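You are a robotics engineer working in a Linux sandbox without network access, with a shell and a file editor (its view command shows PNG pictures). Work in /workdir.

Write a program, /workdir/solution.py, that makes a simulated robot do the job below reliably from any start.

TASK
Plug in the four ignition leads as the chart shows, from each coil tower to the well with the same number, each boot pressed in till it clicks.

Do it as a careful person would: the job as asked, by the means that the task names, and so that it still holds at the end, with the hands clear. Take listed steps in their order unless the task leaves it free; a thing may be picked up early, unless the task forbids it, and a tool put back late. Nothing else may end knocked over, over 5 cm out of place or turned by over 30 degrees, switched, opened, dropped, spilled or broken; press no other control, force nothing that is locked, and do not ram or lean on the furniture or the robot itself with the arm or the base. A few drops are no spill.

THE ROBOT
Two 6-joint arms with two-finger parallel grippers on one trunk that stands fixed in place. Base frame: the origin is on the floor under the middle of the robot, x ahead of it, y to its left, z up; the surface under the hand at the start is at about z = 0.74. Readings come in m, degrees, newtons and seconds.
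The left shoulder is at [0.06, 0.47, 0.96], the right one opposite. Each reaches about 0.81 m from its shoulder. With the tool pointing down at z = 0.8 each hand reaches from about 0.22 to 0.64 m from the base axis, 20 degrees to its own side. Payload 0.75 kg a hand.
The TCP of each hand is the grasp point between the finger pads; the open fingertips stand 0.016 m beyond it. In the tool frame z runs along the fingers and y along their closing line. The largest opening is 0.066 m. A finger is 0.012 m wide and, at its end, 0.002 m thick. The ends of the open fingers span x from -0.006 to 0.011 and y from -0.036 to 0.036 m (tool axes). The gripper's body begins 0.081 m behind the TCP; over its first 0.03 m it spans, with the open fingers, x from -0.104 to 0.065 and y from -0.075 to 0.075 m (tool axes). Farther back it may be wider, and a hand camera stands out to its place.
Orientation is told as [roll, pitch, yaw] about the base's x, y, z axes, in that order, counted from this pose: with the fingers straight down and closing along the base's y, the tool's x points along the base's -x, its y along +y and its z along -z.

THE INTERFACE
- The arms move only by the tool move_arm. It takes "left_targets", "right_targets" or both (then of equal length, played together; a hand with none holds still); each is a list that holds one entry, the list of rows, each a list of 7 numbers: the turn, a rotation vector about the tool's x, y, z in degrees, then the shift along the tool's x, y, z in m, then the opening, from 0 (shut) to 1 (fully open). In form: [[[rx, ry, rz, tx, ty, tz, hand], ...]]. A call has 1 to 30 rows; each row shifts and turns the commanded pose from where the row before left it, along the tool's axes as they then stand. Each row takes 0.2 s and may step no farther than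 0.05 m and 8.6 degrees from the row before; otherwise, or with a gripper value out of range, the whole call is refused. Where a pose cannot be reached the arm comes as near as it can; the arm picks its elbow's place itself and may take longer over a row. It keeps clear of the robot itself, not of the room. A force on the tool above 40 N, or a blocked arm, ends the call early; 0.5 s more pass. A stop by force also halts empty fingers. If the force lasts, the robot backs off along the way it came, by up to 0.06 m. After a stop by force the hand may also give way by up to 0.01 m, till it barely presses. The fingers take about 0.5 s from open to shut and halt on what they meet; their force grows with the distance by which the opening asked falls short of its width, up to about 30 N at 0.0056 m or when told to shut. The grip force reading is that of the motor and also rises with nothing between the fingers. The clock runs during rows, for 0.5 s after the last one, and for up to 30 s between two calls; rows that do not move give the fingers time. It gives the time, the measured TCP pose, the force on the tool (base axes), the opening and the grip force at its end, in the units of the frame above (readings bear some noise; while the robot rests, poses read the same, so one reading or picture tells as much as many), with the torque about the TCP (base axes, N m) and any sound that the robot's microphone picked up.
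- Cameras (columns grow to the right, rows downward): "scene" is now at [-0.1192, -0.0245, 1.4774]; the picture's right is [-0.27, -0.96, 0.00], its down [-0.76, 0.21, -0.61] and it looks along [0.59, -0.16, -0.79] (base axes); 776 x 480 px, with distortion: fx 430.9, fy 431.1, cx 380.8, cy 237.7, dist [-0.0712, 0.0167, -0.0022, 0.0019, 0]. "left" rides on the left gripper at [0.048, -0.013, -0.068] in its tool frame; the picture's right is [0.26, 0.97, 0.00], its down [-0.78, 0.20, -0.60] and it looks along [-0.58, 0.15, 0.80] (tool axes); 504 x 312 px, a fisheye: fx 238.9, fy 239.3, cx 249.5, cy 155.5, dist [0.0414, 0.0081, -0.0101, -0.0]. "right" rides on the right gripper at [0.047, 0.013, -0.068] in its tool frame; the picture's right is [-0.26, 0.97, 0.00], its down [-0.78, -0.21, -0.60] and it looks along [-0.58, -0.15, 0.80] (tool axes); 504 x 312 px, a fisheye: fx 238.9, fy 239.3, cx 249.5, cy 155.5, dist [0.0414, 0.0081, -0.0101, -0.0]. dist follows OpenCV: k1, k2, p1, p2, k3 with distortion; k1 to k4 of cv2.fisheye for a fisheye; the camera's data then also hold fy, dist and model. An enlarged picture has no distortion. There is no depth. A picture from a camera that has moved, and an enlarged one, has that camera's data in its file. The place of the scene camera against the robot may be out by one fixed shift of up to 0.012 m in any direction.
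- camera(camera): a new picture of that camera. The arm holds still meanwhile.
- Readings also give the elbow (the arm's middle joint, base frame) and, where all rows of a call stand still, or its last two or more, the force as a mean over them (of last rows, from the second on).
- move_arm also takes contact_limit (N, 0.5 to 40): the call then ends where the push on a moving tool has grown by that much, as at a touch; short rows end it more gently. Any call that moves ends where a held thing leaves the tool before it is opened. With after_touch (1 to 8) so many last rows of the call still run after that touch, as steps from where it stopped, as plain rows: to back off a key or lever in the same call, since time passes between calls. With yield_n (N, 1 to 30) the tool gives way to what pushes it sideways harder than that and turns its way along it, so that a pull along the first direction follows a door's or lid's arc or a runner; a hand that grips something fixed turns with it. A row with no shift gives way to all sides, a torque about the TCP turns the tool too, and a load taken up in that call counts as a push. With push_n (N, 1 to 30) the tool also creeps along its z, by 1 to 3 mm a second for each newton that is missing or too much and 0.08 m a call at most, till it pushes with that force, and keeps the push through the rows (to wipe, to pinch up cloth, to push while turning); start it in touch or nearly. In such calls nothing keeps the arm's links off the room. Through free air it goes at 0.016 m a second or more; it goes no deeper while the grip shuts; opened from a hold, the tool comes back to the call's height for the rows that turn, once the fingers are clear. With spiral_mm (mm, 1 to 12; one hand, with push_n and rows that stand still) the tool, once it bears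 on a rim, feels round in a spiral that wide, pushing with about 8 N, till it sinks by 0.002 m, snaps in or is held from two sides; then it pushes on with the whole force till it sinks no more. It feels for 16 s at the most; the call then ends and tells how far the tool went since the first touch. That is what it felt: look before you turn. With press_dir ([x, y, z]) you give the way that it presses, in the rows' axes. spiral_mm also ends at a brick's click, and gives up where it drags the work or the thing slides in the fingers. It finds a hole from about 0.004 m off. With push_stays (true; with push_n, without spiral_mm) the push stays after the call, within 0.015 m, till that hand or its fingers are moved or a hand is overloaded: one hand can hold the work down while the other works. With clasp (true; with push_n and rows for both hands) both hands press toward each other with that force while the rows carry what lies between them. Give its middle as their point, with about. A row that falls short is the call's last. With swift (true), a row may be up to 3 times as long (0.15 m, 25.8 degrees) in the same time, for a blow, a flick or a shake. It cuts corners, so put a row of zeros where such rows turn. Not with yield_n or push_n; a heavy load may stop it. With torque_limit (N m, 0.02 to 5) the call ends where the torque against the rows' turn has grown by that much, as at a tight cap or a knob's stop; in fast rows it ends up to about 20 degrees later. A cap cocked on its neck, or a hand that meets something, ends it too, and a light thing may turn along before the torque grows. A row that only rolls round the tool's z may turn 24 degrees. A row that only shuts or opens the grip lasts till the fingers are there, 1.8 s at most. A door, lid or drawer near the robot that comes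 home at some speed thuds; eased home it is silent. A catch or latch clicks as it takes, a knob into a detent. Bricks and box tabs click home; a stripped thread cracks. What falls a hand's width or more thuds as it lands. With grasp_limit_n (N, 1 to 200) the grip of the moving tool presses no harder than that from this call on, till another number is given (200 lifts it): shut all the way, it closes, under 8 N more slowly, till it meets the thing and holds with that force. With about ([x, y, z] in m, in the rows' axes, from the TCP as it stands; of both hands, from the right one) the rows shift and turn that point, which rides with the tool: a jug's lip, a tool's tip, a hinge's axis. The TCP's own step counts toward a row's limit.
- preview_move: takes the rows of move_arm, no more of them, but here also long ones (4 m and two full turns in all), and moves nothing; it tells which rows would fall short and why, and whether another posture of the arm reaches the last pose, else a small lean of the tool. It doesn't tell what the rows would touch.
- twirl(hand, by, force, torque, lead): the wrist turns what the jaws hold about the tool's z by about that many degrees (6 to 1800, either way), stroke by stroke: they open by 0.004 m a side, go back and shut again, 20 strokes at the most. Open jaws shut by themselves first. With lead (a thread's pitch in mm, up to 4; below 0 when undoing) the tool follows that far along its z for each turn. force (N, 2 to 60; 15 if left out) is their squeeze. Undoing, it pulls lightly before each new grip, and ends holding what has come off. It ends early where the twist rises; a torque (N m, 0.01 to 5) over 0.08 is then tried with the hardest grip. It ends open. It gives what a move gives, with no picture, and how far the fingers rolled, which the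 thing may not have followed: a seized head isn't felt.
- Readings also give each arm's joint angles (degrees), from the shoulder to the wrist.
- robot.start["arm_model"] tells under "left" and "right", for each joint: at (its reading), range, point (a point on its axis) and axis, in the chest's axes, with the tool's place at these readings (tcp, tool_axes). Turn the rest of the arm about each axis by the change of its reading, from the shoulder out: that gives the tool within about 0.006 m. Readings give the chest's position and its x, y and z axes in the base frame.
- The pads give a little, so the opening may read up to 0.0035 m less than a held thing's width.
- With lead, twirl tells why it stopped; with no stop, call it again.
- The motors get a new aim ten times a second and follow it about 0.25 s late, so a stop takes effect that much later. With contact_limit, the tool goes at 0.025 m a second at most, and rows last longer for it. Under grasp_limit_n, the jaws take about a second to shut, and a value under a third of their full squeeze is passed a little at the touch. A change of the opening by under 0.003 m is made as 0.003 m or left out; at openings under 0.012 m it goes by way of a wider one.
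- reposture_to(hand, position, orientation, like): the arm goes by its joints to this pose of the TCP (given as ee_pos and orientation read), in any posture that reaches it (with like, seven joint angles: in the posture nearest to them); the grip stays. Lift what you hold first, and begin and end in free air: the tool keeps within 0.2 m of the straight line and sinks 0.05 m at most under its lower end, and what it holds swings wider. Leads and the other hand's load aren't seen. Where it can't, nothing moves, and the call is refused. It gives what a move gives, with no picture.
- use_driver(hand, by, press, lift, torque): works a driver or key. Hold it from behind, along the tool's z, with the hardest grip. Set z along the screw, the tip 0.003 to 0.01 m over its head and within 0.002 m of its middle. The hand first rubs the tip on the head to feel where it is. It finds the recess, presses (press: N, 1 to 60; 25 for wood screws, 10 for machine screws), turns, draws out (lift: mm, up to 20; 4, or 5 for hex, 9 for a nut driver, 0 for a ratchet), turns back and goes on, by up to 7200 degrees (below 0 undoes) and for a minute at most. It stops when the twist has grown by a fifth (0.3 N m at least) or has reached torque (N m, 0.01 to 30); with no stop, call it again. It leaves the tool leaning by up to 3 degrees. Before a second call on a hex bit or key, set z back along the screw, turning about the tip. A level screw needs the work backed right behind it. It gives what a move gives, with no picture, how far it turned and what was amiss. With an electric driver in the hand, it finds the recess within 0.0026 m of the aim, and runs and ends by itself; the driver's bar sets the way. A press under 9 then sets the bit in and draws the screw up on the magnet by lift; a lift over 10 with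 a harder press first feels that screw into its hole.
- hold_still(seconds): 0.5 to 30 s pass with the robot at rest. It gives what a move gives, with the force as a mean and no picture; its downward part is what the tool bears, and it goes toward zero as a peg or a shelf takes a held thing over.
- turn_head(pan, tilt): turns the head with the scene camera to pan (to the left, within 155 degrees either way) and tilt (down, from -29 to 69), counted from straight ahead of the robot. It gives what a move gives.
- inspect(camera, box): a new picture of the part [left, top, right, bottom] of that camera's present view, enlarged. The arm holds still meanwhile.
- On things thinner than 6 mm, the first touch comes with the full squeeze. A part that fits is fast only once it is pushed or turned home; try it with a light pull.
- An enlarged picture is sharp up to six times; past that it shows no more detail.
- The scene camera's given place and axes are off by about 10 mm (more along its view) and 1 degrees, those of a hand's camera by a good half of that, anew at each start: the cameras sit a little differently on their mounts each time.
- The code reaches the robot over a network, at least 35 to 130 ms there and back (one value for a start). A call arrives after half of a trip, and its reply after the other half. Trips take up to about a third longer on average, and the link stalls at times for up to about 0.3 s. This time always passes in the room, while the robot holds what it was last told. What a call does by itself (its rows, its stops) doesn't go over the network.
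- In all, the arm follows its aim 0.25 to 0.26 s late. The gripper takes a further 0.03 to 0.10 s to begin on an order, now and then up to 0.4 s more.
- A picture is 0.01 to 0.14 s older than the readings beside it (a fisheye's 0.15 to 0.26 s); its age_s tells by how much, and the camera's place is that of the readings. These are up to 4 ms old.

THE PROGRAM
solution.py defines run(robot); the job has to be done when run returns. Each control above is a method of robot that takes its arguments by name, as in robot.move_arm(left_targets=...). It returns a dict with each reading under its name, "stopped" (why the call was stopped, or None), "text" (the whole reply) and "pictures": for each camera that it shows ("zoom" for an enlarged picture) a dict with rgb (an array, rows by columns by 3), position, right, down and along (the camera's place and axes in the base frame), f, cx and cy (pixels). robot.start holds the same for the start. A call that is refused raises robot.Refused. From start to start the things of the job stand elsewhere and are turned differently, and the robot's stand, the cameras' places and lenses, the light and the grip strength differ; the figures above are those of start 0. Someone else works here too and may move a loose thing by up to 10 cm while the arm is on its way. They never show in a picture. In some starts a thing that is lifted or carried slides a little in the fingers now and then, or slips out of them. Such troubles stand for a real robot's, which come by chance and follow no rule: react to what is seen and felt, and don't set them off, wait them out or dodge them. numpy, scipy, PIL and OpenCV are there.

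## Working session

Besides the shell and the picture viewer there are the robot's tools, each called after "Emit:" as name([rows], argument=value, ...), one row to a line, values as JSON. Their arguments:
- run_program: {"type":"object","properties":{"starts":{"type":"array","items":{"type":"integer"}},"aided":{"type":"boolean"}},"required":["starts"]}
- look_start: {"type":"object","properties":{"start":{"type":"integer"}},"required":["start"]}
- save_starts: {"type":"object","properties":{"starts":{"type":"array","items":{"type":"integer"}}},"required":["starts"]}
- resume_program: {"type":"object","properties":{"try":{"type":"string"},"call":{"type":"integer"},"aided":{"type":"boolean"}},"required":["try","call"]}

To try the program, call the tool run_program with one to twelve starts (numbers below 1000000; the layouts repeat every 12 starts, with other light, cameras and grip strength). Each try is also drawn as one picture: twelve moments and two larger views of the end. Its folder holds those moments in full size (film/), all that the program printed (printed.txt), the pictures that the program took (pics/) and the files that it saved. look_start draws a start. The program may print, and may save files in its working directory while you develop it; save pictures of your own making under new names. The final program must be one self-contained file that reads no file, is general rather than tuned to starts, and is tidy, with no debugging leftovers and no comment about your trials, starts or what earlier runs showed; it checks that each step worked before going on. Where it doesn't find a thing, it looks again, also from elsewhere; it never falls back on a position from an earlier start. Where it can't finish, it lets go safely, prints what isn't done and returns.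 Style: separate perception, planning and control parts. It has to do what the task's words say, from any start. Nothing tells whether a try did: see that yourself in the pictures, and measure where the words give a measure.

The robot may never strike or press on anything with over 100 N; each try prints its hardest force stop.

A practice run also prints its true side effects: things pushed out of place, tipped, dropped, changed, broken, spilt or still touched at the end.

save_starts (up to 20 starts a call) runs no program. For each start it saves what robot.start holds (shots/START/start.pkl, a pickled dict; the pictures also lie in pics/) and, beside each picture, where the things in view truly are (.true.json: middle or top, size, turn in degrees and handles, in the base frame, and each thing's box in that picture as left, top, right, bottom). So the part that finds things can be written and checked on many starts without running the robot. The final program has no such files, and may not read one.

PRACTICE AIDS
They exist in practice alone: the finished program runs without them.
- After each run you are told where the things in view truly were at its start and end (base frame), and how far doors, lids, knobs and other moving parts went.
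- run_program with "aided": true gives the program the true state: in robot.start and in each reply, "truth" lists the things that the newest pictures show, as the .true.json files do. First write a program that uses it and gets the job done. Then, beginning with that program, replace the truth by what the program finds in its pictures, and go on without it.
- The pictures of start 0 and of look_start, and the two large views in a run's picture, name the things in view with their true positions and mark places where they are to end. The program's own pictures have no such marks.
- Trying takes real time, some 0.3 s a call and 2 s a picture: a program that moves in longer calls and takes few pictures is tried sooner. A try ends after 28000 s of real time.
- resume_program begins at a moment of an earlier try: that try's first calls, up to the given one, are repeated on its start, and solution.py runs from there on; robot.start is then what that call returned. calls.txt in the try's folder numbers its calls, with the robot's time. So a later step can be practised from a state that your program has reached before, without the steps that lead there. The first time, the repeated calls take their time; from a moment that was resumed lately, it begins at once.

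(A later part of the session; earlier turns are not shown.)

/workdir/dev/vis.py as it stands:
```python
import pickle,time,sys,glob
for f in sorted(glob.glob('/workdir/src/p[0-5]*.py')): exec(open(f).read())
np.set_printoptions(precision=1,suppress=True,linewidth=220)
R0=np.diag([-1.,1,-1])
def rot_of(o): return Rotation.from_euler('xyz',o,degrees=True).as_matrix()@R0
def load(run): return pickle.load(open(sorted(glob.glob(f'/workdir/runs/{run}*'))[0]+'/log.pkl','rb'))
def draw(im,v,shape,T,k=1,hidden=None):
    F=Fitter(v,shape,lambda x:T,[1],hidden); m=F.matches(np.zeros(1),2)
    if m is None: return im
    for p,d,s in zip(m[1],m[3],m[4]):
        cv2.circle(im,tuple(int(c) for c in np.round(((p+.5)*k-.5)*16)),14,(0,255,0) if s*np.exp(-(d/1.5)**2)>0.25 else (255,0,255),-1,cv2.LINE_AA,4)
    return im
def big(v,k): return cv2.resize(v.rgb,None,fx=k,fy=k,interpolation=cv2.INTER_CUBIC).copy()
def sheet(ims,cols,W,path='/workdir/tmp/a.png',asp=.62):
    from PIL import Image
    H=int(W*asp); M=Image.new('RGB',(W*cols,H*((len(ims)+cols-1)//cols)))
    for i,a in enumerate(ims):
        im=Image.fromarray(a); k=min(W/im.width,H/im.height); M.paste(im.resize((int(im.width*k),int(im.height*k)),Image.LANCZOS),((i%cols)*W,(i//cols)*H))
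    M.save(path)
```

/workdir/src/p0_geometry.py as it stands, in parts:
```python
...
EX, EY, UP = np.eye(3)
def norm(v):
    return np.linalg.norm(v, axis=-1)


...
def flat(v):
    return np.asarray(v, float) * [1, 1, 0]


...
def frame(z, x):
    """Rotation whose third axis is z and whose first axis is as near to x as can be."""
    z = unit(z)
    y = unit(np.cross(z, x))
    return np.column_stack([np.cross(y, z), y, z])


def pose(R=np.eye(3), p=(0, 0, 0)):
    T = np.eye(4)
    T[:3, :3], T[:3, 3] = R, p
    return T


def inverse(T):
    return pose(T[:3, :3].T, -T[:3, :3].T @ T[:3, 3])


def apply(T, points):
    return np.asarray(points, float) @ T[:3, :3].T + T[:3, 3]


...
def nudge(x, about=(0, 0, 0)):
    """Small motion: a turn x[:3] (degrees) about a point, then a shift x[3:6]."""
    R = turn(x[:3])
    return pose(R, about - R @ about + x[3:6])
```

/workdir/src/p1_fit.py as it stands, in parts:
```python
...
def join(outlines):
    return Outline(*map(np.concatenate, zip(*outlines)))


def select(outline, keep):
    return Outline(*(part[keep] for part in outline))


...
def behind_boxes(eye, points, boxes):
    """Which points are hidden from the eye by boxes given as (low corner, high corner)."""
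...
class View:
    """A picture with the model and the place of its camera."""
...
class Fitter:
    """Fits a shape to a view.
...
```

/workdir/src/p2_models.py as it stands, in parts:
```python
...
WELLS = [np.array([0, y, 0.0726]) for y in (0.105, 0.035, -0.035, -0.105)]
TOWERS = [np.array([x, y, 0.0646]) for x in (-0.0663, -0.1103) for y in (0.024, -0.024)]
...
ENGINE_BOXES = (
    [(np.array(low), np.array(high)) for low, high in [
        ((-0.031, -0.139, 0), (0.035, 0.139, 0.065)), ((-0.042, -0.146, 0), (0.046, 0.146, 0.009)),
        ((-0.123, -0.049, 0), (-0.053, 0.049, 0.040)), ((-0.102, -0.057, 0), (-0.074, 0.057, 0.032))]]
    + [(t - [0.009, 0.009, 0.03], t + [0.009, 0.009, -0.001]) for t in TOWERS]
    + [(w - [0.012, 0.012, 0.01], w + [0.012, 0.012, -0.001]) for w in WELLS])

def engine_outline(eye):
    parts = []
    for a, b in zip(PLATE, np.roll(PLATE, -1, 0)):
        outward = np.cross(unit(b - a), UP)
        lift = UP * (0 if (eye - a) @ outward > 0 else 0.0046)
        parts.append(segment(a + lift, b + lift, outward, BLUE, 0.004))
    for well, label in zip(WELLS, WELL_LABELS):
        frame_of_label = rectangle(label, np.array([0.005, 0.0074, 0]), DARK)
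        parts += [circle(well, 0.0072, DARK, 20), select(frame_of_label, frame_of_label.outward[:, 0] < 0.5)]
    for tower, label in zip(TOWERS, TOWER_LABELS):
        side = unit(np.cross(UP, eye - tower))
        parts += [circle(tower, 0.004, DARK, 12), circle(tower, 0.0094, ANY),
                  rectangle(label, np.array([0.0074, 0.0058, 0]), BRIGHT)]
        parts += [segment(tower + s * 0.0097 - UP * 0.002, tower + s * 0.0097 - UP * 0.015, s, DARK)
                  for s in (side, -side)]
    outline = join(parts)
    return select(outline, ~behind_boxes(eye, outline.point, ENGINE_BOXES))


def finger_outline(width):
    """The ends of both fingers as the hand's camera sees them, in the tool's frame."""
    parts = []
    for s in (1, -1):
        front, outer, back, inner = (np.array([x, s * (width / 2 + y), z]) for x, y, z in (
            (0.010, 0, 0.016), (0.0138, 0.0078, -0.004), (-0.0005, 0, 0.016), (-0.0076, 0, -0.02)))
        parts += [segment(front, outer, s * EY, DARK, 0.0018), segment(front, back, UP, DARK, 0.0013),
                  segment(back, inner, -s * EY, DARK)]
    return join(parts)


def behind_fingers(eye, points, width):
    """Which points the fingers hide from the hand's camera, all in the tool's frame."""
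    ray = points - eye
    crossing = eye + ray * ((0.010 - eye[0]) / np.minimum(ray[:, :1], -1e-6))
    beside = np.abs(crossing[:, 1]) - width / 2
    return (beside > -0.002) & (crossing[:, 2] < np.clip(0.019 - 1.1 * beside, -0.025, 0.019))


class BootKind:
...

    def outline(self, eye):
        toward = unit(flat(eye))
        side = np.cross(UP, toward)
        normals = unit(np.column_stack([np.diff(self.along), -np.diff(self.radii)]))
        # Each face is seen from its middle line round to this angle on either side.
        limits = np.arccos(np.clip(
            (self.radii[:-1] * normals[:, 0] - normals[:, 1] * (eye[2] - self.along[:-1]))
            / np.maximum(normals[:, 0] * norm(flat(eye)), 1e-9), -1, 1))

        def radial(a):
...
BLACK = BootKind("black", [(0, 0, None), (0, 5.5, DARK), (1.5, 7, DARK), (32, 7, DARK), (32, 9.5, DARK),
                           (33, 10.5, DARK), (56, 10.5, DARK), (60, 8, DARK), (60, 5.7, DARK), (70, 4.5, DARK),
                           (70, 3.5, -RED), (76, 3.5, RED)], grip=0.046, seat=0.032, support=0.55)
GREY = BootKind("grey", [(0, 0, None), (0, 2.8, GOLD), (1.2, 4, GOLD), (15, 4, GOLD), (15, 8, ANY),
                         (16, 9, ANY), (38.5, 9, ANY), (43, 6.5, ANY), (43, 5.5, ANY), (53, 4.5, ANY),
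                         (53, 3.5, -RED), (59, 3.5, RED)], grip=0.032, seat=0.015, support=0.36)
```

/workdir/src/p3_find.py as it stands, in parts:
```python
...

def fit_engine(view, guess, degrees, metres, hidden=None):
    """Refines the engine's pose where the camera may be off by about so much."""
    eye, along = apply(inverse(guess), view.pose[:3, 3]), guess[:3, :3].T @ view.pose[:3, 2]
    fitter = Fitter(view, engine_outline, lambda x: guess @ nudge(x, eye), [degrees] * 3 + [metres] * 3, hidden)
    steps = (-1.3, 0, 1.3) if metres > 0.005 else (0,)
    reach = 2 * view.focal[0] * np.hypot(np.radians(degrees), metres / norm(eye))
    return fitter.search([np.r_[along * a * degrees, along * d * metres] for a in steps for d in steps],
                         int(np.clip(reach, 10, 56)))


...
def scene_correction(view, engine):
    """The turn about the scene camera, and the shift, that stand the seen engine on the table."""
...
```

```bash
cd /workdir; ls runs; grep -n "" runs/022_start9/trace.txt | cut -c1-220 | tail -75; python3 dev/show.py 022_start9 2 700 42 45 48 51 41 44
```

```text
002_start0
003_start0
004_start0
005_start0
005_start1
005_start5
006_start0
007_start0
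008_start0
008_start6
009_start0
010_start0
011_start0
012_start0
013_start0
013_start8
014_start12
014_start13
014_start14
014_start15
014_start16
014_start17
014_start18
014_start19
014_start20
014_start21
014_start22
014_start23
015_start9
016_start9
017_start9
018_start9
019_start2
019_start9
020_start9
021_start9
022_start2
022_start9
35:[121] #21 held_boot sup 0.61 cost -66 [  0.8   1.6   0.2  -0.3   0.5 -26.2]
36:[121]    hold [-9.4 -2.6  3.6] w 0.0112 
37:[121] #21 fit_engine sup 0.55 cost -124 [-0.2  0.  -0.5  1.7  1.1  2.4]
38:[121] > line_up tower 2 t 179.2
39:[125] #22 held_boot sup 0.58 cost -57 [-0.3 -1.8  0.2  0.5 -0.4 -1.8]
40:[125]    hold [-7.6 -2.1  3.9] w 0.0164 
41:[125] #22 fit_engine sup 0.51 cost -98 [-0.2  0.3  0.2 -1.  -0.8 -0. ]
42:[150]    press tower 2 4:4 6:6/8 8:9/6 8:13/1 9:19/3 10:18/7 11:22/3 16:23/8* 16:13/8* 15:5/0* 15:0/3* drift [-0.8 -2.4]
43:[157] > fit_lead well 3 tower 3 t 226.0
44:[159] > pick left grey t 227.6
45:[172] #28 held_boot sup 0.53 cost -51 [ 0.  -0.9  2.   1.1  0.7  4.6]
46:[172]    hold [ 0.9 -0.6  2. ] w 0.0112 
47:[174] > offer left right t 251.6
48:[176] > take_hanging right black t 260.6
49:[183]    tri [342.9  38.3 882.2] [  2.4 -11.2] [336.7  32.5 889.7] [  4.2 -14.6] [342.   38.8 884.4] [  2.  -17.4]
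50:[190] #32 held_boot sup 0.75 cost -87 [ -2.3   1.8  -1.5  -1.    4.1 -23.5]
51:[190]    hold [-1.8 -4.  -1.6] w 0.0133 
52:[190] > carry well 3 tower 3 t 283.2
53:[194] #33 held_boot sup 0.44 cost -47 [0.5 6.2 0.8 0.6 0.7 8.3]
54:[194]    hold [-5.3 -1.6  2.6] w 0.0112 
55:[194] > plug well 3 t 291.8
56:[196] #34 held_boot sup 0.77 cost -89 [ 0.3 -0.3 -0.3 -0.1  0.  -2.3]
57:[196]    hold [-1.5 -4.1 -1.9] w 0.0129 
58:[196] #34 fit_engine sup 0.52 cost -58 [  2.4   3.9  -0.1 -11.3  21.5   1.5]
59:[200] #35 held_boot sup 0.78 cost -88 [ 0.   0.5 -0.   0.3  0.4 -3.6]
60:[200]    hold [-2.  -4.5 -2. ] w 0.0129 
61:[200] #35 fit_engine sup 0.48 cost -52 [ 0.1 -0.2  0.3  2.  -0.5 -2.8]
62:[200] > line_up well 3 t 297.6
63:[209] #36 held_boot sup 0.65 cost -76 [  1.    2.3  -0.9  -0.2  -0.6 -21.8]
64:[209]    hold [-4.2 -3.8 -3.1] w 0.0192 
65:[209] #36 fit_engine sup 0.52 cost -53 [-0.   0.  -0.   0.2 -1.2 -0.9]
66:[214] #37 held_boot sup 0.75 cost -85 [-0.8 -3.7 -0.1 -0.1  0.2 -5.3]
67:[214]    hold [-0.5 -4.2 -2.9] w 0.0192 
68:[214] #37 fit_engine sup 0.52 cost -41 [ 0.  -0.1  0.3  0.6 -0.9  1.7]
69:[223] #38 held_boot sup 0.75 cost -84 [ 0.2  0.7  0.3 -0.   0.1 -1.4]
70:[223]    hold [-1.2 -4.2 -2.7] w 0.0192 
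71:[223] #38 fit_engine sup 0.55 cost -47 [-0.4 -0.1 -0.1 -0.2 -0.3 -1.2]
72:[287]    press well 3 7:3 10:2/3 13:6/4 16:9/6 17:14/4 20:16/3 21:20/2 23:19/9 26:21/7 28:21/10 29:23/12 30:26/6 30:34/2 29:18/6 29:6/4 29:3/6 drift [-0.3 -2.4]
73:[289] > grip_higher well 3 t 387.0
74:[303]    press well 3 29:-0 29:1/3 29:4/3 29:8/1 29:11/2 30:14/1 31:17/5* 31:10/1* 31:0/1* 31:1/0* drift [ 0.2 -0. ]
75:[310] > plug tower 3 t 419.8
76:[313] #42 held_boot sup 0.45 cost -48 [ -0.2  -0.8  -0.4   0.1  -0.4 -17.4]
77:[313]    hold [-4.5 -1.2  2.2] w 0.0112 
78:[313] #42 fit_engine sup 0.22 cost -50 [  0.9  -1.5   1.8  10.5 -12.2   3.1]
79:[313] SETBACK the left camera does not make out the engine
80:[313] > recover well 3 t 423.0
81:[318]   travel left [  42.   24.  105.   93.   32. -115.] err 19/2 2.3s
82:[319] #44 held_boot sup 0.43 cost -45 [ -0.1   0.2   0.2  -0.4   0.2 -10.2]
83:[319]    hold [-4.7 -1.4  2.4] w 0.0112 
84:[319] > fit_lead well 3 tower 3 t 430.4
85:[319] > plug tower 3 t 430.4
86:[323] #45 held_boot sup 0.43 cost -46 [ -0.3  -0.6   0.2   0.   -0.1 -13.6]
87:[323]    hold [-4.1 -1.3  2.6] w 0.0112 
88:[323] #45 fit_engine sup 0.22 cost -50 [  1.2  -1.6   2.1  10.2 -13.8   4.8]
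89:[323] SETBACK the left camera does not make out the engine
90:[323] > recover well 3 t 433.5
91:[329] #47 held_boot sup 0.43 cost -46 [0.2 0.2 0.1 0.1 0.1 9.3]
92:[329]    hold [-4.3 -1.3  2.7] w 0.0112 
93:[329] > fit_lead well 3 tower 3 t 439.7
94:[329] > plug tower 3 t 439.7
95:[332] #48 held_boot sup 0.44 cost -47 [ -0.3   0.5  -0.2  -0.1   0.  -25.4]
96:[332]    hold [-4.7 -1.4  2.5] w 0.0112 
97:[332] #48 fit_engine sup 0.21 cost -47 [  0.9  -1.5   1.4   9.6 -11.3   4.6]
98:[332] SETBACK the left camera does not make out the engine
99:[332] > recover well 3 t 442.0
100:[337]   travel left [  42.   24.  105.   91.   32. -112.] err 18/2 1.0s
101:[338] #50 held_boot sup 0.49 cost -47 [ 0.5  0.1 -0.1 -0.  -0.2 13.9]
102:[338]    hold [-4.8 -1.2  2.4] w 0.0112 
103:[338] > fit_lead well 3 tower 3 t 448.2
104:[338] > plug tower 3 t 448.2
105:[342] #51 held_boot sup 0.44 cost -47 [-0.7 -0.7  0.4  0.1 -0.1 10.6]
106:[342]    hold [-4.2 -1.1  2.8] w 0.0112 
107:[342] #51 fit_engine sup 0.21 cost -49 [  1.   -1.5   1.5  10.  -13.3   4.2]
108:[342] SETBACK the left camera does not make out the engine
109:[343] END t 451.2
```

View /workdir/tmp/a.png

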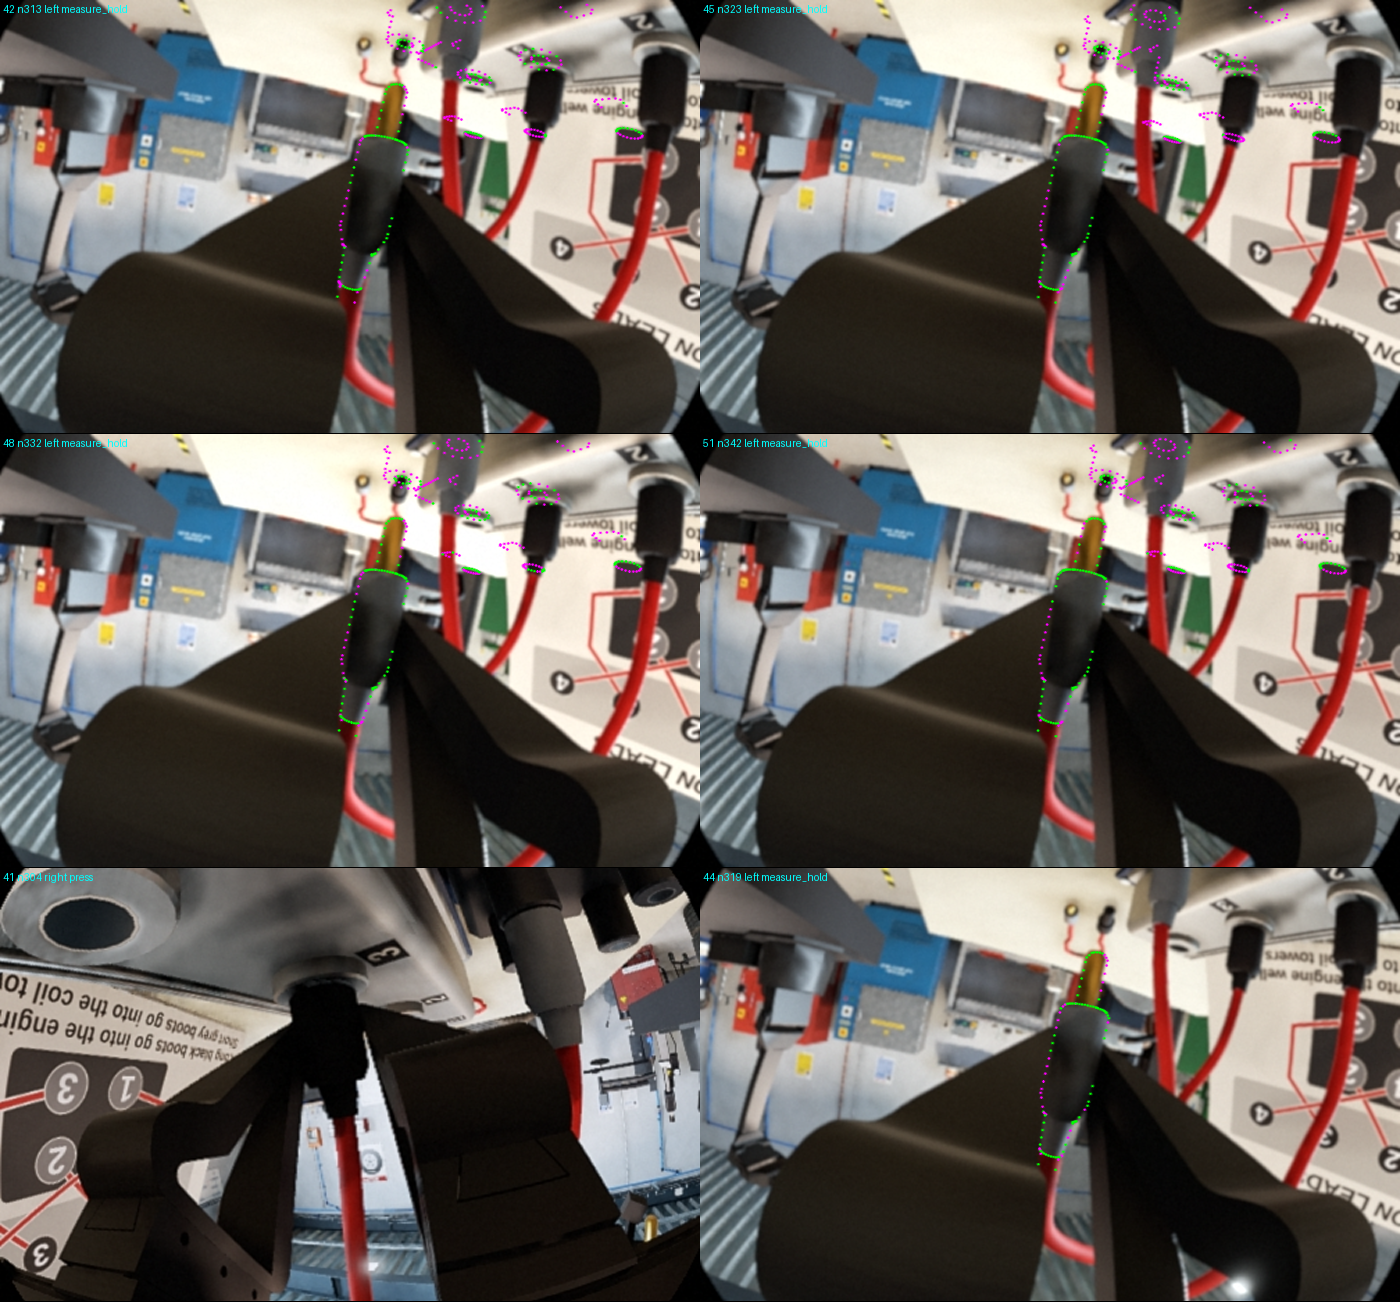

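```bash
cd /workdir; python3 - <<'E'
import re
p='src/p2_models.py'; s=open(p).read()
s=s.replace('''def engine_outline(eye):
    parts = []
''','''def bare_engine_outline(eye):
    parts = []
''')
s=s.replace('''                  for s in (side, -side)]
    outline = join(parts)
    return select(outline, ~behind_boxes(eye, outline.point, ENGINE_BOXES))
''','''                  for s in (side, -side)]
    return join(parts)


def engine_outline(eye, seated=()):
    """The engine with the boots that sit in it, given as (kind, place of the tip)."""
    outlines = [bare_engine_outline(eye)]
    for kind, tip in seated:
        boot = kind.outline(eye - tip)
        shown = (boot.point[:, 2] > kind.seat + 0.002) & (boot.point[:, 2] < kind.length - 0.001)
        outlines.append(select(boot._replace(point=boot.point + tip), shown))
    for own, (kind, tip) in enumerate(seated, 1):
        outlines = [part if i == own else select(part, ~kind.hides(eye - tip, part.point - tip))
                    for i, part in enumerate(outlines)]
    outline = join(outlines)
    return select(outline, ~behind_boxes(eye, outline.point, ENGINE_BOXES))
''')
s=s.replace('''    def outline(self, eye):
        toward''','''    def hides(self, eye, points):
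        """Which points the boot and the start of its cable hide from the eye, all in its frame."""
        ray = points - eye
        nearest = eye + ray * np.clip(-flat(ray) @ eye / norm(flat(ray)) ** 2, 0, 1)[:, None]
        return norm(flat(nearest)) < np.interp(nearest[:, 2], self.along, self.radii, left=-1) + 0.001

    def outline(self, eye):
        toward''')
open(p,'w').write(s)
p='src/p3_find.py'; s=open(p).read()
s=s.replace('def fit_engine(view, guess, degrees, metres, hidden=None):','def fit_engine(view, guess, degrees, metres, hidden=None, seated=()):')
s=s.replace('''    fitter = Fitter(view, engine_outline, lambda x: guess @ nudge(x, eye), [degrees] * 3 + [metres] * 3, hidden)''','''    fitter = Fitter(view, lambda at: engine_outline(at, seated), lambda x: guess @ nudge(x, eye),
                    [degrees] * 3 + [metres] * 3, hidden)''')
open(p,'w').write(s)
E
cat > dev/t10.py <<'E'
exec(open('/workdir/dev/vis.py').read())
log=load('022_start9')
def cover(e,view,side):
    tool=pose(rot_of(e['last'][side+'_orientation']),e['last'][side+'_ee_pos']); width=e['last'][side+'_gripper_width']; kn,hold=e['holds'][side]; kind={'black':BLACK,'grey':GREY,None:None}[kn]
    view.pose=tool@e['mounts'][side]@inverse(tool)@view.pose
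    to=inverse(tool); eye=apply(to,view.pose[:3,3])
    def h(p):
        l=apply(to,p); c=behind_fingers(eye,l,width)
        if kind: c|=kind.hides(apply(inverse(hold),eye),apply(inverse(hold),l))
        return c
    return h
eng=[f for f in log[1]['fits']][-1]; v=View(log[1]['pic']); E=scene_correction(v,eng['pose'])@eng['pose']; print(E[:3,3]*1000)
S=lambda k,p:(k,p-UP*k.seat)
all_=[S(BLACK,WELLS[1]),S(GREY,TOWERS[1]),S(BLACK,WELLS[2])]
ims=[]
for i,n in ((20,1),(22,1),(34,2),(38,2),(42,3),(44,3)):
    e=log[i]; v=View(e['pic']); h=cover(e,v,e['cam']); t=time.time()
    f=fit_engine(v,E,3,.014,h,all_[:n]); print(i,round(f.support,2),round(f.cost),f.x*[1,1,1,1000,1000,1000],round(time.time()-t,1))
    ims.append(draw(big(v,1.4),v,lambda a:engine_outline(a,all_[:n]),f.pose,1.4,h))
sheet(ims,2,700)
E
python3 dev/t10.py
```

```text
[520.  -18.4 740. ]
20 0.61 -131 [ 0.8  3.2 -0.8 -8.6 16.3 -2.6] 0.9
22 0.32 -61 [ 0.5  4.5  2.7  0.2 12.1  0.4] 0.9
34 0.8 -103 [  2.4   3.6  -0.1 -11.7  21.4   1.4] 0.8
38 0.52 -62 [ 1.9  2.9  3.  -6.2 18.2  1.1] 0.8
42 0.66 -112 [  2.9   2.2   2.8 -20.2  13.9  -3.4] 1.2
44 0.68 -109 [  2.9   1.6   3.2 -20.3  12.6  -1. ] 1.1
```

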